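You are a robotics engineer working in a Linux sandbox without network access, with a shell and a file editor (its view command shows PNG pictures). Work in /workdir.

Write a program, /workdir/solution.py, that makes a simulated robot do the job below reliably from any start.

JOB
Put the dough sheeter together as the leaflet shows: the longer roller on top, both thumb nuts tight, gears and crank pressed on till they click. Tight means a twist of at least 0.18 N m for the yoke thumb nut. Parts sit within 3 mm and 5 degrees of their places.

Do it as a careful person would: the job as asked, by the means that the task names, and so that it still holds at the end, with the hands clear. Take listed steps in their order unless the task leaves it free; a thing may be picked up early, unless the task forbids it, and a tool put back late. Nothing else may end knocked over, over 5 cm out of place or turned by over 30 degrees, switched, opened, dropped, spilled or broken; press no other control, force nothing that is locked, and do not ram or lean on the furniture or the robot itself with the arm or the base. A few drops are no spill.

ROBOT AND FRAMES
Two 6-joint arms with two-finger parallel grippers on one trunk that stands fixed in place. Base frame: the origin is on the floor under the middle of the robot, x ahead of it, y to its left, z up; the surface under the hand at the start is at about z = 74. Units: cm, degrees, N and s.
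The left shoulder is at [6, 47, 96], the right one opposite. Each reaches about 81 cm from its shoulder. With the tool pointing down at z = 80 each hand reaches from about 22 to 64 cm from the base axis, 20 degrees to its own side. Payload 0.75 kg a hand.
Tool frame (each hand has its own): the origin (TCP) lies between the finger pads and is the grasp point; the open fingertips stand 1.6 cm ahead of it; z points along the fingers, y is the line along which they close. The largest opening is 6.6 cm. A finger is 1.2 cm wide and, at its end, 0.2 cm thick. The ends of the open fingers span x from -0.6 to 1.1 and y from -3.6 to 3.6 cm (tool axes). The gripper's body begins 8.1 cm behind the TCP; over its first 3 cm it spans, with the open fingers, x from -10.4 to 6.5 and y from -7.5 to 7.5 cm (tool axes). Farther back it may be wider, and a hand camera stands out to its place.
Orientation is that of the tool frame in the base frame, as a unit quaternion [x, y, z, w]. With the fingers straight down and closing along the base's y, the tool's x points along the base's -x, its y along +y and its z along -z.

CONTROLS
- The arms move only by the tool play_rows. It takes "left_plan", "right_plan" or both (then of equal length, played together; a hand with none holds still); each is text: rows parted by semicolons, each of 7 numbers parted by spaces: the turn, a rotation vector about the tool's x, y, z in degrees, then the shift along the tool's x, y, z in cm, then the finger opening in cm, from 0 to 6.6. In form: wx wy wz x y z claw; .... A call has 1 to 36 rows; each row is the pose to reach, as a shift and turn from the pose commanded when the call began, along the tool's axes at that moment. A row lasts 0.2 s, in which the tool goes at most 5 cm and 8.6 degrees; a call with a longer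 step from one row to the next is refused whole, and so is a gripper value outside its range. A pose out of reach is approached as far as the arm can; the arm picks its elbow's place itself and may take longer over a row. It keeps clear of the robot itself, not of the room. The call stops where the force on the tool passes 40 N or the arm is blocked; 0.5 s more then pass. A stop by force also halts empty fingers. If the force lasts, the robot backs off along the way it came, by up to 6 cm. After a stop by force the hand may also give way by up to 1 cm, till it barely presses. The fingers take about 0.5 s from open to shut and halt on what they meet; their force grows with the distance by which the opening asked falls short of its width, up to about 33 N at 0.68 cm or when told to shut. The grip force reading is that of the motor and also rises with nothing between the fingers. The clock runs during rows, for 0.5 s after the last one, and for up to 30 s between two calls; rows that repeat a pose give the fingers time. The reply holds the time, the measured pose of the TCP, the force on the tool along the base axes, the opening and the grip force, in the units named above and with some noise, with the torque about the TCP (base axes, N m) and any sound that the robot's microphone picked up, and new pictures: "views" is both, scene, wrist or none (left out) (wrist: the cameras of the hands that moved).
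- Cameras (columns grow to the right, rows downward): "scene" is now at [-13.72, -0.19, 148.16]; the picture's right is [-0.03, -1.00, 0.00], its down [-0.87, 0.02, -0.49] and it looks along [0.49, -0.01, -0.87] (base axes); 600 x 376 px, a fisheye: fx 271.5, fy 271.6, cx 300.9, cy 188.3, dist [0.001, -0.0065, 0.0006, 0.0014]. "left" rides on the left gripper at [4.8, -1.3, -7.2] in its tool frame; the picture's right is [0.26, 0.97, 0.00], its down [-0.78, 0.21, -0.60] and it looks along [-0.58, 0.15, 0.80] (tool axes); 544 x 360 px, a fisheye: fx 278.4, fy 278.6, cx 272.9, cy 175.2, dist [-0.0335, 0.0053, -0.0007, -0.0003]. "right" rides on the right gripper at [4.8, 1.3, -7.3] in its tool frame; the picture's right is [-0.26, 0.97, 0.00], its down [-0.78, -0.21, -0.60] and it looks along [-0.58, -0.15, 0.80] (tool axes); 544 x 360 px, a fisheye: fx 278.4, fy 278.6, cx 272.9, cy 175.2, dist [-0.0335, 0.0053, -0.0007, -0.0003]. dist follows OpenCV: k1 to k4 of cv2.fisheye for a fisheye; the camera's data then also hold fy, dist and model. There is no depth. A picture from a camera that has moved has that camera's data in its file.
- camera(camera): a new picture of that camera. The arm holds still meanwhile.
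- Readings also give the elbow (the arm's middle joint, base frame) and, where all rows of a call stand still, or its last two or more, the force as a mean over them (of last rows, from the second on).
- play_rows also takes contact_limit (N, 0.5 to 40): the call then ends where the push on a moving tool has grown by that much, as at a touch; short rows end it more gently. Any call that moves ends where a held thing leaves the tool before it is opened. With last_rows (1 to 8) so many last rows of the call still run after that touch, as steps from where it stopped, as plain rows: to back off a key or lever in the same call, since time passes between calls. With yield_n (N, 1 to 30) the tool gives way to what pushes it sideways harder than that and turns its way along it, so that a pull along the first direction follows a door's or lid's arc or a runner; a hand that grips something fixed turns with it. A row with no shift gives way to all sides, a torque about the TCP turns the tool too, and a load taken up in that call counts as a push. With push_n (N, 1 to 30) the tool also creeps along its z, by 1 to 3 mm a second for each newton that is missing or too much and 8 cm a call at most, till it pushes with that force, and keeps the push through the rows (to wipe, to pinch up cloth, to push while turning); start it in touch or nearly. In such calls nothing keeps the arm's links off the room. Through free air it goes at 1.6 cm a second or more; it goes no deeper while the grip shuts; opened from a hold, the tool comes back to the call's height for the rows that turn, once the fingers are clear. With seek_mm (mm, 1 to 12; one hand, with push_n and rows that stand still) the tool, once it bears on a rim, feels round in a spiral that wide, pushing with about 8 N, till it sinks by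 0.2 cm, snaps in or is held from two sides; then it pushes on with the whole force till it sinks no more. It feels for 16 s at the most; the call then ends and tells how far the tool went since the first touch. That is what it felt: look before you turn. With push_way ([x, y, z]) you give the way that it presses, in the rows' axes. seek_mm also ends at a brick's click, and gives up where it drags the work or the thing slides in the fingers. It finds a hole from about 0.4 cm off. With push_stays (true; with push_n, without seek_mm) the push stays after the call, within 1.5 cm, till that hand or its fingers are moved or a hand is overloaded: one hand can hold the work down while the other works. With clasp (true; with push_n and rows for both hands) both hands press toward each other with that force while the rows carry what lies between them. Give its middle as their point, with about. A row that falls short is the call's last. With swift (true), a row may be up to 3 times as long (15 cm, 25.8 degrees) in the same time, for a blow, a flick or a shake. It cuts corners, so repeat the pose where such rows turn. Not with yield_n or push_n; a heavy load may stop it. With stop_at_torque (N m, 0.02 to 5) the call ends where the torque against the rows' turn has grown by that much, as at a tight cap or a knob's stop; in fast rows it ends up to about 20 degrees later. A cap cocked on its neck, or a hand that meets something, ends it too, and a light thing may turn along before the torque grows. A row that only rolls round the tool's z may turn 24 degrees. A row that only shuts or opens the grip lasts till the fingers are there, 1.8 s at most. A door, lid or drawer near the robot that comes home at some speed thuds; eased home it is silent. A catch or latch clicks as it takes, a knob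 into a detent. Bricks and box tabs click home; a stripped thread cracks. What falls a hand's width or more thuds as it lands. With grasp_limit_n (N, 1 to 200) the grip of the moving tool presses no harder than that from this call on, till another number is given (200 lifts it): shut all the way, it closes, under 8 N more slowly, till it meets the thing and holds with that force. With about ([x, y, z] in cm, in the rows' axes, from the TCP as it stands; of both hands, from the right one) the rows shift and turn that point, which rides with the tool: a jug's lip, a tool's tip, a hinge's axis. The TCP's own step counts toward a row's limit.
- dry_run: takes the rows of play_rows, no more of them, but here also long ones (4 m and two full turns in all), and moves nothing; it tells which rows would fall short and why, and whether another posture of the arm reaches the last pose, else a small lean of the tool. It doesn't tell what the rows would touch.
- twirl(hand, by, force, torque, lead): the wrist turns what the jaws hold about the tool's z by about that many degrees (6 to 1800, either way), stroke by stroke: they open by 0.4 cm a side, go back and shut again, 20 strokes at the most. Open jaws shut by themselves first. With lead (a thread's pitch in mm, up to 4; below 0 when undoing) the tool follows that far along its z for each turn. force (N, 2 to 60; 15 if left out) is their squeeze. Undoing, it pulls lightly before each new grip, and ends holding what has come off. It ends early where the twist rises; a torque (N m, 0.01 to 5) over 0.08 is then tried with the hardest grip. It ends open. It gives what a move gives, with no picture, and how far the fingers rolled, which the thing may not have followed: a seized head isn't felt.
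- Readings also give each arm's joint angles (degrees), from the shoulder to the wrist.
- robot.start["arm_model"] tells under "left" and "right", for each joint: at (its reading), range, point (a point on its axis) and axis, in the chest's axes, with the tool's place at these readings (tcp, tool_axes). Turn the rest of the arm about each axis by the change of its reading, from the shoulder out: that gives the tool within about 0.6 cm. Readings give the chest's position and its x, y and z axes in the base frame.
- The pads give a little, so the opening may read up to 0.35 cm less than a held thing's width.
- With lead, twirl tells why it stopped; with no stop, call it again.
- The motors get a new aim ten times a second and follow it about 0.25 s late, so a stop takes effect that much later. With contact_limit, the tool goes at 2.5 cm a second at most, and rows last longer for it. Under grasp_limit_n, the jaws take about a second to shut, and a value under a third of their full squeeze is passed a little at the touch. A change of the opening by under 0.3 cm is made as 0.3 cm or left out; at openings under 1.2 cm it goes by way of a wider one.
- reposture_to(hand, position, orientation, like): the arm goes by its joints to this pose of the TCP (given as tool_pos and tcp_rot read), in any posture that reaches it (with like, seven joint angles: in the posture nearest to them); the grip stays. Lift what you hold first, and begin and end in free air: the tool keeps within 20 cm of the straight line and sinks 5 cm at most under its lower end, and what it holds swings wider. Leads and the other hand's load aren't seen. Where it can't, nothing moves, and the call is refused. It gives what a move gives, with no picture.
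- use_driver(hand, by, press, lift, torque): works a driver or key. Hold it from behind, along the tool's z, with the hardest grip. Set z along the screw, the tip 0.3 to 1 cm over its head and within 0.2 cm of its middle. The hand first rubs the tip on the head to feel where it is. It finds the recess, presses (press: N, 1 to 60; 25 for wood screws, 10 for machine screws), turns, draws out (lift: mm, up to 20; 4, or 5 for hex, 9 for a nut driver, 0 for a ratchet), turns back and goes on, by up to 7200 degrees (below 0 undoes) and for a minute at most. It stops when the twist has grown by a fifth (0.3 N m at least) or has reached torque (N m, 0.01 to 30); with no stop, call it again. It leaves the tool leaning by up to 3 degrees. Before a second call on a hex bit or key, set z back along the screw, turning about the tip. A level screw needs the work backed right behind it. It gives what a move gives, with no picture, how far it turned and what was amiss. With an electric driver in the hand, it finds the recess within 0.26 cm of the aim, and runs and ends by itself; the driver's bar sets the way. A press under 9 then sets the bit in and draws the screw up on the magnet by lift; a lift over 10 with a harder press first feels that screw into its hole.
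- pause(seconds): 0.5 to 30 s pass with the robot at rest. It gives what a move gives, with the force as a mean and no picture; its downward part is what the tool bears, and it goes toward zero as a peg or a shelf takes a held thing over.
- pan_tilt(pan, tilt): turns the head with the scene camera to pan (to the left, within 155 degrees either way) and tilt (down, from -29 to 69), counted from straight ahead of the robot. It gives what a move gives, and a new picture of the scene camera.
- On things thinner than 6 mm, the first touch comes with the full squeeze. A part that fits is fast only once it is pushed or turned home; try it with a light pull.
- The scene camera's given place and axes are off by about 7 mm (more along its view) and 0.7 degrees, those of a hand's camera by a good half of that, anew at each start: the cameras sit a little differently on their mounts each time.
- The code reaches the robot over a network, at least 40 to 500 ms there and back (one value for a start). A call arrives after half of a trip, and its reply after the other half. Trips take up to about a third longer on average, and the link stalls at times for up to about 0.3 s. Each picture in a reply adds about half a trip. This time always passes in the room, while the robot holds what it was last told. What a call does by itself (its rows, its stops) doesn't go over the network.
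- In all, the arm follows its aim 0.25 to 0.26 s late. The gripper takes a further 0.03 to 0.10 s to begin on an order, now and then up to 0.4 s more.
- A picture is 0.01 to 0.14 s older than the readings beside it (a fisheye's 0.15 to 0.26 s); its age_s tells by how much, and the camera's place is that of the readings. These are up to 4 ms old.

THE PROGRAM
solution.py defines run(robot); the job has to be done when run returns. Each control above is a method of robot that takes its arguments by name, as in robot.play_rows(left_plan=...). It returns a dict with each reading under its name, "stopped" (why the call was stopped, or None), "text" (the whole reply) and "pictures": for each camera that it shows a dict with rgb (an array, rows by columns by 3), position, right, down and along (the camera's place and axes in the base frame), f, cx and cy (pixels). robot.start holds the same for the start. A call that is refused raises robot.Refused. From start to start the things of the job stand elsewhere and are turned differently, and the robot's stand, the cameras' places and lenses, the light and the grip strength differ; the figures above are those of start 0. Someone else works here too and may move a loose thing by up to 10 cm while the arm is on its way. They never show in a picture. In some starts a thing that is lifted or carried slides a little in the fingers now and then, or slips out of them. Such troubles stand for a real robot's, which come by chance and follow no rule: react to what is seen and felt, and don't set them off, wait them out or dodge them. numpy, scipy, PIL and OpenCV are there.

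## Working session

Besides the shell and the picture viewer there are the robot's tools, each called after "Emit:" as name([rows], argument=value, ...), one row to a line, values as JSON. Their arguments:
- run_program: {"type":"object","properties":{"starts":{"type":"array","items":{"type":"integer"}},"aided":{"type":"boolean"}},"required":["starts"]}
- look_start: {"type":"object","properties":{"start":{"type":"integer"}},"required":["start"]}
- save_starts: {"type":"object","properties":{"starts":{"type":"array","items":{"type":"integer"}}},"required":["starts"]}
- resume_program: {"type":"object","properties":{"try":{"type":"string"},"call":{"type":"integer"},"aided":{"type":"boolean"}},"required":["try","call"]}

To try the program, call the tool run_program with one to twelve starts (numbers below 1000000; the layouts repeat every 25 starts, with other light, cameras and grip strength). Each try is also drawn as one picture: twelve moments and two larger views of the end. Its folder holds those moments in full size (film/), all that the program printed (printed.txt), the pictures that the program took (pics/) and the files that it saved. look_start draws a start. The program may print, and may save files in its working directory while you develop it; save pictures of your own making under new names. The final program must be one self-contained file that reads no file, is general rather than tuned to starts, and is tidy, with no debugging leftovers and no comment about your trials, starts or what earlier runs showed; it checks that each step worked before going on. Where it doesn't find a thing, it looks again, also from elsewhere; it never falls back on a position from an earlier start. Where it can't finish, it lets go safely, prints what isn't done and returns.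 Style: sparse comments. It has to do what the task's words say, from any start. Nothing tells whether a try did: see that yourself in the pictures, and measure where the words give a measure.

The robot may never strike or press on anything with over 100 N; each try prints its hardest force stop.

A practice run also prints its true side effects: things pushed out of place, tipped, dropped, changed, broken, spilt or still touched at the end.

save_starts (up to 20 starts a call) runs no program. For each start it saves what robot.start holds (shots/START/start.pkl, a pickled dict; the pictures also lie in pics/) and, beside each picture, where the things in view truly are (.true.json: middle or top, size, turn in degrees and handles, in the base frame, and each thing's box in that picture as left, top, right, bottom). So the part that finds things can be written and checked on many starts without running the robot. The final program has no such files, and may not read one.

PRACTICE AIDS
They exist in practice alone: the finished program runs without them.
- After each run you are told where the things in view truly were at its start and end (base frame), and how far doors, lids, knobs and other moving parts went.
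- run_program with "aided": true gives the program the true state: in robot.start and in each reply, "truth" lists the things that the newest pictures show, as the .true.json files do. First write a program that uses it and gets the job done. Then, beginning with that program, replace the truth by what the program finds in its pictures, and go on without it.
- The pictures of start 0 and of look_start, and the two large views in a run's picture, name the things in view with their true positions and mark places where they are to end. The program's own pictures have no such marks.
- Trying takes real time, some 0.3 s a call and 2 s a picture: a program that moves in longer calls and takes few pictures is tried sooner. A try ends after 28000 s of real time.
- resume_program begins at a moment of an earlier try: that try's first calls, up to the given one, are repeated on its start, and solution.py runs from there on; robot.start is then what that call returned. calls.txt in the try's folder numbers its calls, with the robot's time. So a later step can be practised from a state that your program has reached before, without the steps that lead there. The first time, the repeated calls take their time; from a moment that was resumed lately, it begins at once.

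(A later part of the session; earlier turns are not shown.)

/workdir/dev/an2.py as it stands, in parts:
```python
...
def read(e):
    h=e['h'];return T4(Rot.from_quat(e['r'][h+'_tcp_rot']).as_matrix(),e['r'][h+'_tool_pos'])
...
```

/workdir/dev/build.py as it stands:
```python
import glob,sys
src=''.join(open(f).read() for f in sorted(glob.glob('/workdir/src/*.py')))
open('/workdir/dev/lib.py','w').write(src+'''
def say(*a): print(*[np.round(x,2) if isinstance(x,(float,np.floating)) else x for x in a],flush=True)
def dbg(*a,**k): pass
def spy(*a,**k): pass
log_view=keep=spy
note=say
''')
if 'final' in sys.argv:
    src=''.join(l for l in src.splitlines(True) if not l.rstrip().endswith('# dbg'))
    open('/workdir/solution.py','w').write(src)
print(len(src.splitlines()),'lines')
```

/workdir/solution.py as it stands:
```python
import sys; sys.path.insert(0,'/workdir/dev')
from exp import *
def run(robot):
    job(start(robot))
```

```bash
cd /workdir; cat > dev/lint.py <<'E'
import ast,re,collections,builtins
src=open('/workdir/solution.py').read();tree=ast.parse(src)
words=collections.Counter(re.findall(r'[A-Za-z_]\w*',re.sub(r'""".*?"""|#.*?\n','\n',src,flags=re.S)))
loads=collections.Counter([n.id for n in ast.walk(tree) if isinstance(n,ast.Name) and isinstance(n.ctx,ast.Load)]+[n.attr for n in ast.walk(tree) if isinstance(n,ast.Attribute) and isinstance(n.ctx,ast.Load)])
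defined=set(dir(builtins))
for n in ast.walk(tree):
    names=[]
    if isinstance(n,(ast.FunctionDef,ast.ClassDef)): names=[n.name]
    elif isinstance(n,(ast.Import,ast.ImportFrom)): names=[(a.asname or a.name).split('.')[0] for a in n.names]
    elif isinstance(n,ast.Name) and isinstance(n.ctx,ast.Store): names=[n.id]
    elif isinstance(n,ast.Attribute) and isinstance(n.ctx,ast.Store): names=[n.attr]
    elif isinstance(n,ast.arg): defined.add(n.arg)
    elif isinstance(n,ast.ExceptHandler): defined.add(n.name)
    for x in names:
        defined.add(x)
        if not loads[x] and not x.startswith('_') and x!='run': print('unused',x,n.lineno)
for n in ast.walk(tree):
    if isinstance(n,ast.Name) and n.id not in defined: print('UNDEFINED',n.id,n.lineno)
    if isinstance(n,ast.FunctionDef):
        l={m.id for m in ast.walk(n) if isinstance(m,ast.Name) and isinstance(m.ctx,ast.Load)}
        s={m.id for m in ast.walk(n) if isinstance(m,ast.Name) and isinstance(m.ctx,ast.Store)}|{a.arg for a in n.args.args+n.args.kwonlyargs}
        for x in s-l-{'self','_'}: print('local unused',n.name,x,n.lineno)
for i,l in enumerate(src.splitlines(),1):
    if len(l)>150: print('long',i,len(l))
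print(len(src.splitlines()),'lines',len(src),'chars')
E
python dev/build.py final; python dev/lint.py; grep -n "#" solution.py | grep -v -- "# ------"; cat src/10_space.py src/20_shapes.py
```

```text
2849 lines
unused field 10
unused wrapped 75
local unused pin side 1313
local unused pick_up attempt 2707
local unused pick_up second 2707
2849 lines 140499 chars
100:LIFT_LIMIT = 10.7  # N m of weight that the shoulder can raise; it holds and lowers more
276:# The frame's axes: x to its rear, y to its left, origin on the table under its middle.
547:# How far the joints give to weight (degrees per N m) and to friction (degrees, and more per N m).
1246:    home: np.ndarray = None  # its pose once it is down in that seat
1248:    steady: bool = True  # the pictures show plainly how it sits in the fingers
1249:    certain: bool = True  # a roller is, once two pictures agree on its shaft
1338:# Mean and spread of redness, blueness and lightness, as logarithms and against the table's colour.
"""Assembles the dough sheeter with two arms.

Units are cm and degrees. Poses are 4x4 matrices; most helpers also take stacks of them.
"""
import contextlib
import copy
import functools
import itertools
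import re
from dataclasses import dataclass, field

import cv2
import numpy as np
from scipy.optimize import least_squares
from scipy.spatial import ConvexHull
from scipy.spatial.transform import Rotation


class Setback(Exception):
    """A step did not work; it may be tried again."""


# ---------------------------------------------------------------- poses

X, Y, Z = np.eye(3)
EYE = np.eye(4)
norm = np.linalg.norm


def unit(v):
    return v / (norm(v, axis=-1, keepdims=True) + 1e-12)


def rigid(axes, place=(0, 0, 0)):
    axes, place = np.asarray(axes, float), np.asarray(place, float)
    T = np.zeros(np.broadcast_shapes(axes.shape[:-2], place.shape[:-1]) + (4, 4))
    T[..., :3, :3], T[..., :3, 3], T[..., 3, 3] = axes, place, 1
    return T


def shift(place):
    return rigid(np.eye(3), place)


def spin(axis, degrees):
    angle = np.radians(np.asarray(degrees, float))[..., None, None]
    K = np.array([[0, -axis[2], axis[1]], [axis[2], 0, -axis[0]], [-axis[1], axis[0], 0]])
    return rigid(np.eye(3) + np.sin(angle) * K + (1 - np.cos(angle)) * (K @ K))


def inverse(T):
    axes = np.swapaxes(T[..., :3, :3], -1, -2)
    return rigid(axes, -(axes @ T[..., :3, 3:])[..., 0])


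def carry(T, points):
    points = np.asarray(points, float)
    if points.ndim == 1:
        return T[..., :3, :3] @ points + T[..., :3, 3]
    return points @ np.swapaxes(T[..., :3, :3], -1, -2) + T[..., None, :3, 3]


def twist(d):
    """Pose from a shift and a rotation vector."""
    d = np.asarray(d, float)
    axes = Rotation.from_rotvec(d[..., 3:].reshape(-1, 3), degrees=True).as_matrix()
    return rigid(axes.reshape(d.shape[:-1] + (3, 3)), d[..., :3])


def untwist(T):
    turn = Rotation.from_matrix(T[..., :3, :3].reshape(-1, 3, 3)).as_rotvec(degrees=True)
    return np.concatenate([T[..., :3, 3], turn.reshape(T.shape[:-2] + (3,))], -1)


def wrapped(degrees, period=360):
    return (degrees + period / 2) % period - period / 2


def angle_between(a, b):
    return np.degrees(np.arccos(np.clip((unit(a) * unit(b)).sum(-1), -1, 1)))


def lattice(*axes):
    return np.stack(np.meshgrid(*axes, indexing='ij'), -1).reshape(-1, len(axes))


def glide(start, end, step=0.5):
    """Poses on the straight way from start to end, both included."""
    d = untwist(inverse(start) @ end)
    n = int(max(norm(d[:3]) / step, norm(d[3:]) / (4 * step))) + 2
    return start @ twist(np.linspace(0, 1, n)[:, None] * d)


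# ---------------------------------------------------------------- kinematics

UPPER_ARM = np.array([5.955, 0, 30])
FOREARM, HAND = 30.0, 19.97
LOWEST = np.array([-100, -75, 24, -165, 10, -170])
HIGHEST = np.array([130, 71, 150, 165, 123, 170])
LIFT_LIMIT = 10.7  # N m of weight that the shoulder can raise; it holds and lowers more


@dataclass
class Chain:
    side: int
    base: np.ndarray

    def links(self, q):
        """Frames of the six joints and of the tool."""
        q = np.asarray(q, float)
        s = self.side
        waist = self.base @ spin(Z, s * q[..., 0])
        upper = waist @ spin(Y, q[..., 1])
        elbow = upper @ shift(UPPER_ARM) @ spin(Y, q[..., 2])
        roll = elbow @ shift(FOREARM * Z) @ spin(Z, s * q[..., 3])
        pitch = roll @ spin(Y, q[..., 4])
        turn = pitch @ spin(Z, s * q[..., 5])
        return waist, upper, elbow, roll, pitch, turn, turn @ shift(HAND * Z)

    def tool(self, q):
        return self.links(q)[-1]

    def joints(self, T):
        """Joint angles for tool poses; the elbow is straight where they are out of reach."""
        T = inverse(self.base) @ T
        d = carry(T, -HAND * Z)
        upper, lead = norm(UPPER_ARM), np.arctan2(UPPER_ARM[0], UPPER_ARM[2])
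        cos = np.clip(((d * d).sum(-1) - upper ** 2 - FOREARM ** 2) / (2 * upper * FOREARM), -1, 1)
        bend = np.arccos(cos)
        lean = (np.arctan2(np.hypot(d[..., 0], d[..., 1]), d[..., 2])
                - np.arctan2(FOREARM * np.sin(bend), upper + FOREARM * cos))
        waist, q2, q3 = np.degrees([np.arctan2(d[..., 1], d[..., 0]), lean - lead, bend + lead])
        M = inverse(spin(Z, waist) @ spin(Y, q2 + q3)) @ T
        roll, pitch, turn = np.degrees([np.arctan2(M[..., 1, 2], M[..., 0, 2]),
                                        np.arccos(np.clip(M[..., 2, 2], -1, 1)),
                                        np.arctan2(M[..., 2, 1], -M[..., 2, 0])])
        return np.stack([self.side * waist, q2, q3, self.side * roll, pitch, self.side * turn], -1)

    def jacobian(self, q):
        """Shift and turn of the tool, along the base axes, for a degree of each joint."""
        *frames, tool = self.links(q)
        axes = np.array([f[:3, :3] @ a for f, a in
                         zip(frames, (self.side * Z, Y, Y, self.side * Z, Y, self.side * Z))])
        levers = tool[:3, 3] - np.array([f[:3, 3] for f in frames])
        return np.c_[np.radians(np.cross(axes, levers)), axes].T

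    def weight_torques(self, q, load=0.0):
        """Torque of the arm's weight, and of a load in kg, on each joint (N m)."""
        *frames, tool = self.links(q)
        masses = ((0.8, carry(frames[1], 0.65 * UPPER_ARM), 2), (0.7, carry(frames[2], 16.5 * Z), 3),
                  (0.9, carry(tool, -0.7 * X - 10.5 * Z), 6), (load, tool[..., :3, 3], 6))
        torques = np.zeros(np.shape(q))
        for j, axis in enumerate((self.side * Z, Y, Y, self.side * Z, Y, self.side * Z)):
            about = frames[j][..., :3, :3] @ axis
            for mass, at, last in masses:
                if j < last:
                    lever = (at - frames[j][..., :3, 3]) / 100
                    torques[..., j] += (np.cross(lever, -9.81 * mass * Z) * about).sum(-1)
        return torques


def shoulder_torque(q, load):
    """The shoulder's share of Chain.weight_torques, in closed form."""
    _, q2, q3, q4, q5, _ = np.radians(np.moveaxis(q, -1, 0))
    elbow, forearm = UPPER_ARM[0] * np.cos(q2) + UPPER_ARM[2] * np.sin(q2), np.sin(q2 + q3)
    hand = forearm * np.cos(q5) + np.cos(q2 + q3) * np.sin(q5) * np.cos(q4)
    return 0.0981 * ((2.12 + load) * elbow + (38.55 + FOREARM * load) * forearm + (8.5 + HAND * load) * hand)


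def slack(q):
    """Degrees left to the nearest joint limit."""
    return np.minimum(q - LOWEST, HIGHEST - q).min(-1)


def travel(a, b):
    """Rough time of a joint move, in seconds."""
    return (np.abs(a - b) / [25, 25, 30, 40, 40, 50]).max(-1) + (np.abs(a - b) / 300).sum(-1)


# ---------------------------------------------------------------- shapes

AXIS_ORDER = {0: [2, 0, 1], 1: [0, 2, 1], 2: [0, 1, 2]}


def block(xs, ys, zs):
    return lattice(xs, ys, zs).astype(float)


def prism(outline, ends, axis=2):
    return np.array([[u, v, w] for w in ends for u, v in outline], float)[:, AXIS_ORDER[axis]]


def circle(radius, at=(0, 0), n=24):
    t = np.arange(n) * 2 * np.pi / n
    radius = radius * (2 / (1 + np.cos(np.pi / n)) if n > 8 else 1)
    return np.c_[at[0] + radius * np.cos(t), at[1] + radius * np.sin(t)]


def drum(radii, ends, at=(0, 0), axis=2, n=24):
    return np.vstack([prism(circle(r, at, n), [w], axis)
                      for r, w in zip(np.broadcast_to(radii, len(ends)), ends)])


def hole(radius, level, at=(0, 0), facing=1):
    return drum(radius, [level], at, n=16), facing * Z


class Shape:
    """A union of convex solids, with sample points along its edges and drawn marks."""

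    def __init__(self, solids, marks=(), step=0.2, edgeless=()):
        self.solids, self.step = solids, step
        planes, samples = [], []

        def sample(a, b, left, right, mark):
            n = max(1, round(norm(b - a) / step))
            samples.extend(np.r_[a + (b - a) * t, unit(b - a), left, right, mark, norm(b - a) / n]
                           for t in (np.arange(n) + 0.5) / n)

        for k, corners in enumerate(solids):
            hull = ConvexHull(corners)
            faces = hull.equations
            planes.append(faces[np.unique(faces.round(3) + 0.0, axis=0, return_index=True)[1]])
            for i, neighbours in enumerate(() if k in edgeless else hull.neighbors):
                for j in neighbours:
                    if j > i and faces[i, :3] @ faces[j, :3] < 0.9995:
                        a, b = corners[np.intersect1d(hull.simplices[i], hull.simplices[j])]
                        sample(a, b, faces[i, :3], faces[j, :3], False)
        for outline, normal in marks:
            for a, b in zip(outline, np.roll(outline, -1, 0)):
                sample(a, b, normal, normal, True)
        self.planes = np.vstack(planes).astype(np.float32)
        self.first = np.cumsum([0] + [len(p) for p in planes[:-1]])
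        corners = np.vstack(solids)
        self.centre = (corners.min(0) + corners.max(0)) / 2
        self.radius = norm(corners - self.centre, axis=1).max()

        samples = np.array(samples)
        points, along, left, right, (mark, length) = *np.split(samples[:, :12], 4, 1), samples[:, 12:].T
        out = unit(left + right)
        buried = sum(self.holds(points + 0.02 * (np.cos(t) * out + np.sin(t) * np.cross(along, out))).astype(int)
                     for t in (np.arange(12) + 0.3) * np.pi / 6)
        rounded = ((left * right).sum(1) > 0.85) & (mark == 0)
        keep = (mark > 0) | np.where(rounded, buried <= 6, (buried != 6) & (buried < 11))
        self.points, self.along, self.left, self.right, self.rounded, self.length = (
            a[keep] for a in (points, along, left, right, rounded, length))

    def depths(self, points):
        return np.asarray(points, np.float32) @ self.planes[:, :3].T + self.planes[:, 3]

    def holds(self, points):
        return (np.maximum.reduceat(self.depths(points), self.first, axis=1) < 0).any(1)

    def hides(self, eye, points, grow=-0.01):
        """Whether the shape, grown a little, lies between the eye and each point."""
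        sight, to = points - eye, self.centre - eye
        t = np.clip(sight @ to / (sight * sight).sum(1), 0, 1)
        near = np.flatnonzero(norm(t[:, None] * sight - to, axis=1) < self.radius + 2 * abs(grow))
        hidden = np.zeros(len(points), bool)
        a = self.depths(eye[None]) - np.float32(grow)
        for some in np.array_split(near, len(near) // 1500 + 1) if len(near) else ():
            b = self.depths(points[some]) - np.float32(grow)
            t = a / np.where(np.abs(a - b) < 1e-7, 1e-7, a - b)
            enter = np.maximum.reduceat(np.where(a > 0, np.where(b > 0, 2, t), 0), self.first, axis=1)
            leave = np.minimum.reduceat(np.where((b > 0) & (a <= 0), t, 1), self.first, axis=1)
            hidden[some] = (enter < leave).any(1)
        return hidden

    def visible(self, eye):
        sight = eye - self.points
        left, right = (sight * self.left).sum(1) > 0, (sight * self.right).sum(1) > 0
        i = np.flatnonzero(np.where(self.rounded, left != right, left | right))
        return i[~self.hides(eye, self.points[i])]


# The frame's axes: x to its rear, y to its left, origin on the table under its middle.
CHEEK, STUD, POST_TOP, STUD_TOP = 7.4, 2.7, 14.8, 17.0
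SLOT_FLOOR, LOWER_AXIS, UPPER_AXIS = 6.2, 7.6, 11.3
SIDES = (1, -1)


def frame_shape():
    solids = [block((-5.96, 5.96), (-9.96, 9.96), (0, 1.15)), block((-3.96, -3.22), (-6.63, 6.63), (1.15, 4.3)),
              prism([(3.2, 8.9), (10, 10.6), (10, 10.52), (3.2, 8.82)], (-6.6, 6.6), axis=1)]
    for s in SIDES:
        ys = (s * 6.63, s * 8.18)
        solids += [block((-3.98, 3.98), ys, (1.15, 6.18))]
        solids += [block((t * 1.27, t * 3.98), ys, (6.18, 14.78)) for t in SIDES]
        solids += [drum((0.28, 0.28, 0.2), (14.78, 16.85, STUD_TOP), (-STUD, s * CHEEK), n=12),
                   drum(0.28, (14.78, 15.8), (STUD, s * CHEEK), n=12)]
        solids += [drum(0.62, (1.15, 1.7), (t * 5, s * 9), n=6) for t in SIDES]
    label = np.array([[-3.99, y, z] for y, z in ((-5.05, 1.6), (5.05, 1.6), (5.05, 3.9), (-5.05, 3.9))])
    return Shape(solids, [(label, -X)], step=0.4)


BOARD = shift(0.55 * Z) @ spin(Y, 29)


def leaflet_shape():
    return Shape([carry(BOARD, block((0, 0.1), (-21, 21), (0, 29.7)))], step=1)


def bearing_shape(height, top, bottom):
    solids = []
    for s in SIDES:
        solids += [block((-1.15, 1.15), (s * 0.65, s * 1.2), (0, height))]
        solids += [block((t * 0.87, t * 1.15), (s * 1.2, s * 1.8), (0, height)) for t in SIDES]
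    t = np.linspace(0, np.pi, 8)
    y, d = 0.65 * np.cos(t), 0.65 * np.sin(t)
    solids += [prism([(y[k], z) for k in (i, i + 1) for z in (bottom * d[k], height - top * d[k])],
                     (-1.15, 1.15), axis=0) for i in range(7)]
    return Shape(solids)


def yoke_shape():
    outline = [(s * x, t * y) for s in SIDES for t in SIDES for x, y in ((0.9, 3.6), (0.5, 4))]
    return Shape([prism(outline, (0, 1))], [hole(0.36, z, (0, s * STUD), f) for s in SIDES for z, f in ((1, 1), (0, -1))])


def nut_shape():
    return Shape([drum(1.26, (0, 1.2))], [hole(0.3, 1.2), hole(0.3, 0, facing=-1)])


def gear_shape():
    tooth = prism([(x, s * y) for s in SIDES for x, y in ((1.2, 0.26), (1.75, 0.26), (2.17, 0.1))], (0, 0.95))
    return Shape([drum(1.03, (0.95, 2.2)), drum(1.45, (0, 0.95), n=20)] + [carry(spin(Z, 36 * k), tooth) for k in range(10)],
                 [hole(0.4, 2.2), hole(0.4, 0, facing=-1)])


BARREL, JOURNAL = 6.2, 8.75


def roller_shape(end):
    return Shape([drum(1.8, (-BARREL, BARREL)), drum(0.6, (BARREL, JOURNAL), n=16), drum(0.6, (-JOURNAL, -BARREL), n=16),
                  drum(0.39, (JOURNAL, end), n=16)], step=0.25)


def rest_shape():
    rails = [block((s * x - 0.35, s * x + 0.35), (-4.5, 4.5), (0.8, 1.5)) for s in SIDES for x in (2.1, 5.7)]
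    return Shape([block((-7, 7), (-4.95, 4.95), (0, 0.8))] + rails, step=0.4)


def crank_shape():
    return Shape([drum(1.06, (0, 1.4)), block((0.7, 6.88), (-0.75, 0.75), (0, 0.5)),
                  drum((0.68, 0.94, 0.94, 0.66), (0.5, 1.5, 5.35, 6), (6, 0))], [hole(0.41, 1.4), hole(0.41, 0, facing=-1)])


TIP = np.array([0.34, 0, 1.6])


def finger_solids(opening, side):
    """In tool axes. The inner face leans, so that the opening is the gap between the tips."""
    blade = [(x, y, z) for xs, thick, z in (((-0.17, 0.85), 0.16, 1.6), ((-1.85, 1.72), 1.7, -2.9),
                                            ((-2.69, 2.15), 1.9, -5.1)) for x in xs for y in (0, thick)]
    solids = [np.array(blade), drum(0.9, (0, 1.9), (1.86, -5.02), axis=1), block((-1.8, 1.9), (0, 1.9), (-8, -5))]
    return [np.c_[s[:, 0], side * (opening / 2 + 0.198 - 0.107 * s[:, 2] + s[:, 1]), s[:, 2]] for s in solids]


def fingers_shape(opening):
    screws = [(drum(0.075, [s * (opening / 2 + 0.85)], (-0.05 + 1.22 * k, -6.25), axis=1, n=8), -s * Y)
              for s in SIDES for k in (-1, 0, 1)]
    return Shape(finger_solids(opening, 1) + finger_solids(opening, -1), screws, step=0.15, edgeless=(2, 5))
```

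```bash
cd /workdir; cat src/30_sight.py src/40_arm.py
```

```text
# ---------------------------------------------------------------- pictures and edges

class View:
    """A fisheye picture, its camera's pose and the shapes that stand in front of it."""

    def __init__(self, picture, pose=None, screens=()):
        self.rgb = picture['rgb']
        self.size = np.array(self.rgb.shape[1::-1])
        self.focal, self.middle = np.array([picture['f'], picture['fy']]), np.array([picture['cx'], picture['cy']])
        self.dist = picture['dist']
        given = rigid(np.column_stack([picture[k] for k in ('right', 'down', 'along')]), picture['position'])
        self.pose = twist(untwist(given)) if pose is None else pose
        self.screens = list(screens)
        self.cache = {}

    def copy(self, pose, rgb):
        other = copy.copy(self)
        other.pose, other.rgb, other.screens, other.cache = pose, rgb, [], {}
        return other

    @property
    def eye(self):
        return self.pose[:3, 3]

    def stretch(self, angle):
        return 1 + angle ** 2 * np.polyval(self.dist[::-1], angle ** 2)

    def pixels(self, points):
        p = (points - self.eye) @ self.pose[:3, :3]
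        off = np.hypot(p[..., 0], p[..., 1]) + 1e-9
        angle = np.arctan2(off, p[..., 2])
        return self.middle + self.focal * p[..., :2] * (angle * self.stretch(np.minimum(angle, 1.3)) / off)[..., None]

    def rays(self, pixels):
        p = (np.asarray(pixels, float) - self.middle) / self.focal
        angle = off = norm(p, axis=-1, keepdims=True) + 1e-9
        for _ in range(5):
            angle = off / self.stretch(angle)
        return np.concatenate([p * np.sin(angle) / off, np.cos(angle)], -1) @ self.pose[:3, :3].T

    def on_level(self, pixels, z):
        rays = self.rays(pixels)
        return self.eye + rays * (z - self.eye[2]) / np.minimum(rays[..., 2:], -1e-3)

    def inside(self, pixels, border=3):
        return (((pixels > border) & (pixels < self.size - 1 - border)).all(-1)
                & (norm(pixels - self.middle, axis=-1) < self.focal[0] - border))

    def lookup(self, image, pixels):
        u, v = np.moveaxis(np.clip(np.round(pixels), 0, self.size - 1).astype(int), -1, 0)
        return image[v, u]

    def hidden(self, points, others=(), grow=0.06):
        hidden = np.zeros(len(points), bool)
        for shape, T in self.screens + list(others):
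            back = inverse(T)
            hidden[~hidden] = shape.hides(carry(back, self.eye), carry(back, points[~hidden]), grow)
        return hidden

    def gradients(self):
        if 'gradients' not in self.cache:
            tone = 255 * (self.rgb.astype(np.float32) / 255) ** 0.75
            tone = cv2.GaussianBlur(tone, (0, 0), 0.8)
            self.cache['gradients'] = [cv2.Sobel(tone, -1, *order, scale=1 / 8) for order in ((1, 0), (0, 1))]
        return self.cache['gradients']

    def edge_maps(self, spread):
        """How much of an edge there is near each pixel, for twelve directions of its normal."""
        if spread not in self.cache:
            gx, gy = self.gradients()
            xx, yy, xy = (gx * gx).sum(2), (gy * gy).sum(2), (gx * gy).sum(2)
            maps = []
            for t in np.arange(12) * np.pi / 12:
                c, s = float(np.cos(t)), float(np.sin(t))
                aligned = (c * c * xx + s * s * yy + 2 * c * s * xy) / (xx + yy + 1e-6)
                edge = cv2.dilate((xx + yy) / (xx + yy + 15) * cv2.pow(aligned, 8), np.ones((spread, spread)))
                maps.append((255 * cv2.GaussianBlur(edge, (0, 0), 0.4 * spread)).astype(np.uint8))
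            self.cache[spread] = np.array(maps)
        return self.cache[spread]

    def edges(self, shape, T, others=()):
        """The shape's edge samples in view: points, pixels, normals, pixels per cm of shift, weights."""
        i = shape.visible(carry(inverse(T), self.eye))
        points = carry(T, shape.points[i])
        shown = self.inside(self.pixels(points))
        shown[shown] = ~self.hidden(points[shown], others)
        i, points = i[shown], points[shown]
        pixels = self.pixels(points)
        rate = np.stack([self.pixels(points + 1e-3 * axis) - pixels for axis in np.eye(3)], 2) * 1e3
        along = np.einsum('nij,nj->ni', rate, shape.along[i] @ T[:3, :3].T)
        normals = unit(along[:, ::-1] * [1, -1])
        weights = np.minimum(1, norm(along, axis=1) * shape.length[i] / 3)
        return points, pixels, normals, np.einsum('ni,nij->nj', normals, rate), weights

    def edges_across(self, pixels, normals, reach):
        """Offsets and strengths of the four best edges along each normal."""
        steps = np.arange(-reach - 1, reach + 1.1, 0.5)
        tangents = normals[:, ::-1] * [1, -1]
        across = along = 0
        for aside in (-1.2, 0, 1.2):
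            at = ((pixels + aside * tangents)[:, None] + steps[:, None] * normals[:, None]).astype(np.float32)
            gx, gy = (cv2.remap(g, at, None, cv2.INTER_CUBIC) / 3 for g in self.gradients())
            across = across + gx * normals[:, 0, None, None] + gy * normals[:, 1, None, None]
            along = along + gx * tangents[:, 0, None, None] + gy * tangents[:, 1, None, None]
        across, along = (across ** 2).sum(2), (along ** 2).sum(2)
        size = np.sqrt(across)
        a, b, c = size[:, :-2], size[:, 1:-1], size[:, 2:]
        strength = across / (across + 8) * (across / (across + along + 1e-6)) ** 3
        strength = np.where((b > a) & (b >= c), strength[:, 1:-1], 0)
        offsets = steps[1:-1] + 0.25 * np.clip((a - c) / (a - 2 * b + c - 1e-9), -1, 1)
        best = np.argsort(-strength * np.exp(-0.5 * (offsets / reach) ** 2), axis=1)[:, :4]
        return np.take_along_axis(offsets, best, 1), np.take_along_axis(strength, best, 1)


@dataclass
class Fit:
    pose: np.ndarray
    information: np.ndarray
    quality: float
    support: float


def fit_edges(views, shape, T, spread, about=None, others=(), reaches=(5, 3, 2)):
    """Moves the shape onto the pictures' edges; spread is its leeway along and round the axes of about."""
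    about = T @ shift(shape.centre) if about is None else about
    local, spread = inverse(about) @ T, np.maximum(spread, 1e-3)
    moved = np.zeros(6)
    for reach in reaches:
        found = []
        for view in views:
            points, pixels, normals, rate, weights = view.edges(shape, about @ twist(moved) @ local, others)
            if len(points):
                rate = rate @ about[:3, :3]
                levers = carry(inverse(about), points) - moved[:3]
                found.append((np.c_[rate, np.radians(np.cross(levers, rate))], weights,
                              *view.edges_across(pixels, normals, reach + 1)))
        if not found:
            return Fit(T, np.zeros((6, 6)), 0, 0)
        A, weights, offsets, strengths = map(np.concatenate, zip(*found))

        def pull(step, width):
            share = strengths * np.exp(-0.5 * ((offsets - (A @ step)[:, None]) / width) ** 2)
            total = share.sum(1)
            return (share * offsets).sum(1) / (total + 1e-9), weights * total / (total + 0.25)

        step = np.zeros(6)
        for width in np.geomspace(0.6 * reach, max(0.7, 0.25 * reach), 8):
            wanted, trust = pull(step, width)
            weighted = A.T * (0.3 * trust / width ** 2)
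            information = weighted @ A
            step = np.linalg.solve(information + np.diag(spread ** -2), weighted @ wanted - moved / spread ** 2)
        moved = untwist(shift(moved[:3]) @ twist(step) @ twist(np.r_[0, 0, 0, moved[3:]]))
    support = pull(step, 1.0)[1].sum()
    return Fit(twist(untwist(about @ twist(moved) @ local)), information, support / (weights.sum() + 1), support)


def rank_moves(view, shape, T, moves, others=(), spread=5, keep=3):
    """The few of many small moves that lay the shape best on the picture's edges, all unlike."""
    points, _, normals, _, weights = view.edges(shape, T, others)
    some = np.flatnonzero(weights > 0.3)
    some = some[::max(1, len(some) // 200)]
    if not len(some):
        return [T]
    way = np.round(np.arctan2(normals[some, 1], normals[some, 0]) / np.pi * 12).astype(int) % 12
    scores = []
    for batch in np.array_split(moves, len(moves) // 500 + 1):
        u, v = np.clip(view.pixels(carry(batch, points[some])).round(), 0, view.size - 1).astype(int).T
        scores.append(view.edge_maps(spread)[way[:, None], v, u].mean(0))
    scores = np.concatenate(scores)
    marks = view.pixels(carry(moves, points[some[::max(1, len(some) // 10)]]))
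    best = []
    for _ in range(keep):
        i = scores.argmax()
        best.append(moves[i] @ T)
        scores[norm(marks - marks[i], axis=2).mean(1) < 1.5 * spread] = -1
    return best


# ---------------------------------------------------------------- the arms

OPEN = 6.6
PARKED = np.array([-5, -35, 122, 0, 80, 0.0])
# How far the joints give to weight (degrees per N m) and to friction (degrees, and more per N m).
SAG = np.array([0, 0.135, 0.15, 0.5, 0.3, 0])
STICK = np.array([0.13, 0.35, 0.25, 0.17, 0.2, 0.25])
STICK_LOADED = np.array([0, 0.05, 0.06, 0, 0, 0])
GIVE = np.array([0.97, 0.15, 0.2, 0.75, 0.5, 2])
SCATTER = np.array([0.05, 0.12, 0.15, 0.12, 0.12, 0.15])


class Stopped(Setback):
    pass


class Arm:
    """One arm. Its readings are off by constant joint offsets, which the calibration finds."""

    def __init__(self, robot, hand, side):
        self.robot, self.hand, self.side = robot, hand, side
        self.nominal = Chain(side, shift(robot.start['chest position']) @ shift([6, -47 * side, 0]))
        self.chain = self.nominal
        self.offsets = np.zeros(6)
        axes = [[-0.2562 * side, 0.9666, 0], [-0.776, -0.2057 * side, -0.5962], [-0.5762, -0.1528 * side, 0.8029]]
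        self.design_mount = self.mount = twist(untwist(rigid(np.transpose(axes), [4.84, 1.27 * side, -7.26])))
        self.opening, self.load = OPEN, 0.0
        self.learned = np.zeros((2, 6))
        self.finger_shapes, self.sounds = {}, []
        self.lens = View(robot.start['pictures'][hand])
        self.note(robot.start)
        self.aim, self.lost = None, True
        self.way_out = None

    def note(self, reply):
        """Takes in a reply; the joint angles are sharpened with the other rounded readings."""
        self.reply = reply
        self.sounds += re.findall(r'^heard: (.*)', reply.get('text', ''), re.M)
        q = np.delete(np.array(self.reading('joint angles'), float), 2)
        tool = self.nominal.tool(q)
        turn = Rotation.from_quat(self.reading('tcp_rot')) * Rotation.from_matrix(tool[:3, :3]).inv()
        miss = np.r_[self.reading('tool_pos') - tool[:3, 3], turn.as_rotvec(degrees=True)]
        noise = np.repeat([0.012, 0.05], 3)
        A = self.nominal.jacobian(q) / noise[:, None]
        self.read = q + np.linalg.solve(A.T @ A + np.eye(6) / 0.035 ** 2, A.T @ (miss / noise))

    def reading(self, name):
        return np.array(self.reply[f'{self.hand}_{name}'])

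    @property
    def q(self):
        return self.read + self.offsets

    @property
    def tool(self):
        return self.chain.tool(self.q)

    @property
    def width(self):
        return float(self.reading('width'))

    def fingers(self):
        gap = round(self.width, 2)
        if gap not in self.finger_shapes:
            self.finger_shapes = {gap: fingers_shape(gap)}
        return self.finger_shapes[gap]

    def look(self):
        picture = self.robot.camera(camera=self.hand)['pictures'][self.hand]
        return View(picture, self.tool @ self.mount, [(self.fingers(), self.tool)])

    def reposed(self, read, view):
        """An earlier picture, placed by the present calibration."""
        tool = self.chain.tool(read + self.offsets)
        view.pose, view.screens = tool @ self.mount, [(view.screens[0][0], tool)]
        return view

    def lead(self, q, way):
        """How far the aim has to run ahead of joints that move one way (+1 or -1)."""
        torques = self.chain.weight_torques(q, self.load)
        return (way * (STICK + STICK_LOADED * np.abs(torques)) - SAG * torques
                + np.where(way > 0, self.learned[1], self.learned[0]))

    def slack_aim(self):
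        """The aim that leaves the arm where it stands, with no pull on its friction."""
        return self.read + (self.lead(self.q, np.ones(6)) + self.lead(self.q, -np.ones(6))) / 2

    def resume(self):
        """Gives the arm a known aim, where it stands. It has to be in free air."""
        aim = self.slack_aim()
        T = self.nominal.tool(aim)
        self.note(self.robot.reposture_to(
            hand=self.hand, position=T[:3, 3].tolist(), like=np.insert(aim, 2, 0).tolist(),
            orientation=Rotation.from_matrix(T[:3, :3]).as_quat().tolist()))
        self.aim, self.lost = aim, False

    def send(self, steps, **options):
        """Plays poses relative to the present aim."""
        rows = ';'.join(' '.join(f'{v:.4f}' for v in (*d[3:], *d[:3], self.opening)) for d in untwist(steps))
        self.note(self.robot.play_rows(**{f'{self.hand}_plan': rows}, **options))
        return self.reply['stopped'] or ('a pose is out of reach' if 'out of reach' in self.reply['text'] else None)

    def play(self, aims, **options):
        """Plays aims for the joints, with more rows between those that lie too far apart."""
        aims = np.vstack([self.aim, aims])
        T = self.nominal.tool(aims)
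        d = untwist(inverse(T[:-1]) @ T[1:])
        turns = np.abs(np.diff(aims, axis=0))
        parts = np.where(turns[:, :5].any(1), np.maximum(norm(d[:, :3], axis=1) / 4.7, norm(d[:, 3:], axis=1) / 8.2), turns[:, 5] / 23)
        rows = np.vstack([np.linspace(a, b, int(n) + 2)[1:] for a, b, n in zip(aims, aims[1:], parts)])
        for batch in np.array_split(rows, -(-len(rows) // 36)):
            stopped = self.send(inverse(self.nominal.tool(self.aim)) @ self.nominal.tool(batch), **options)
            self.aim = self.read.copy() if stopped else batch[-1]
            if stopped:
                self.lost = True
                raise Stopped(f'the {self.hand} arm stopped: {stopped}')

    def follow(self, path, pace=3.5, rest=0, extra=0.0, **options):
        """Follows joint angles at pace (cm a row), with the aim led by what weight and friction take."""
        path = np.vstack([self.q, path])
        T = self.chain.tool(path)
        d = untwist(inverse(T[:-1]) @ T[1:])
        cost = np.max([norm(d[:, :3], axis=1), norm(d[:, 3:], axis=1) / 2.1, np.abs(np.diff(path, axis=0)).max(1) / 3], 0)
        clock = np.r_[0, np.cumsum(cost / pace + 1e-9)]
        rows = int(clock[-1] + min(clock[-1], 1.5)) + 1
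        speed = np.minimum(1, (np.minimum(np.arange(rows), np.arange(rows)[::-1]) + 1) / 2.5)
        times = np.r_[0, np.cumsum(speed)] / speed.sum() * clock[-1]
        path = np.column_stack([np.interp(times, clock, angles) for angles in path.T])
        leads = self.lead(path, 1), self.lead(path, -1)
        lead, anchor, way, aims = self.aim - self.read, path[0], np.zeros(6), []
        for k in range(1, len(path)):
            moves = np.abs(path[k] - anchor) > 0.03
            way = np.where(moves, np.sign(path[k] - anchor), way)
            anchor = np.where(moves, path[k], anchor)
            wanted = np.where(moves, np.where(way > 0, leads[0][k], leads[1][k]) + extra, lead)
            if k == 1 and np.abs(wanted - lead).max() > 0.5:
                aims.append(path[0] - self.offsets + lead + 0.75 * (wanted - lead))
            lead = wanted
            aims.append(anchor - self.offsets + lead)
        self.play(aims + aims[-1:] * rest, **options)
        return way

    def learn(self, goal, way):
        miss = np.clip(goal - self.q, -0.5, 0.5)
        self.learned += 0.2 * miss * [way < 0, way > 0]

    def settle(self, goal, tolerance, axes=np.eye(3), point=TIP, tries=6):
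        """Nudges joints until a point of the tool is within tolerance (shift and turn, along axes) of its goal."""
        extra = np.zeros((2, 6))
        for _ in range(tries):
            tool = self.tool
            turn = untwist(goal @ inverse(tool))[3:]
            miss = np.r_[(carry(goal, point) - carry(tool, point)) @ axes, turn @ axes] / tolerance
            if np.abs(miss).max() < 1:
                return True
            J = self.chain.jacobian(self.q)
            J = np.r_[axes.T @ (J[:3] + np.radians(np.cross(J[3:].T, tool[:3, :3] @ point)).T), axes.T @ J[3:]]
            J /= np.asarray(tolerance)[:, None]
            choices = []
            for used in lattice(*[[0, 1]] * 6)[1:]:
                A = J * used
                step = np.linalg.solve(A.T @ A + 0.3 * np.eye(6), A.T @ miss)
                step[np.abs(step) < 0.035] = 0
                noise = ((J * SCATTER * (step != 0)) ** 2).sum()
                choices.append((((J @ step - miss) ** 2).sum() + 0.3 * noise + 1e3 * (not step.any()), step))
            step = min(choices, key=lambda choice: choice[0])[1]
            wanted = self.q + step
            way = self.follow([wanted], extra=np.where(step > 0, extra[1], extra[0]))
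            extra += np.clip(wanted - self.q, -0.6, 0.6) * [way < 0, way > 0]
        return False

    def slide(self, goal, pace=1.5, **options):
        """Moves the tool straight to a pose."""
        path = self.chain.joints(glide(self.tool, goal))
        if slack(path).min() < -4 or np.abs(np.diff(np.vstack([self.q, path]), axis=0)).max() > 25:
            raise Setback(f'the {self.hand} arm cannot go straight there')
        return path[-1], self.follow(path, pace, **options)

    def back_out(self, pace=1.2):
        """Leaves a tight spot by the way that was noted on going in."""
        self.slide(self.way_out, pace, rest=2)
        if norm((self.tool - self.way_out)[:3, 3]) > 2.5:
            raise Setback(f'the {self.hand} hand is caught')
        self.way_out = None

    def push(self, force, at):
        """Presses from where the arm stands with a force (N, base axes) through a point. Returns the force felt.

        A hard push ends as a blocked arm, but only after it has come to its full force.
        """
        J = self.chain.jacobian(self.q)
        moment = np.cross(at - self.tool[:3, 3], force) / 100
        try:
            self.play([self.slack_aim() + GIVE * (np.degrees(J[:3]).T @ force / 100 + J[3:].T @ moment)] * 4)
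        except Stopped as stop:
            if 'left the tool' in str(stop):
                raise
            return force
        return -self.reading('mean force')

    def heard(self, *words):
        return any(word in sound for sound in self.sounds for word in words)

    def grip(self, opening, force=200):
        self.opening = float(np.clip(opening, 0, OPEN))
        if self.send(np.array([EYE]), grasp_limit_n=force):
            self.aim, self.lost = self.read.copy(), True
```

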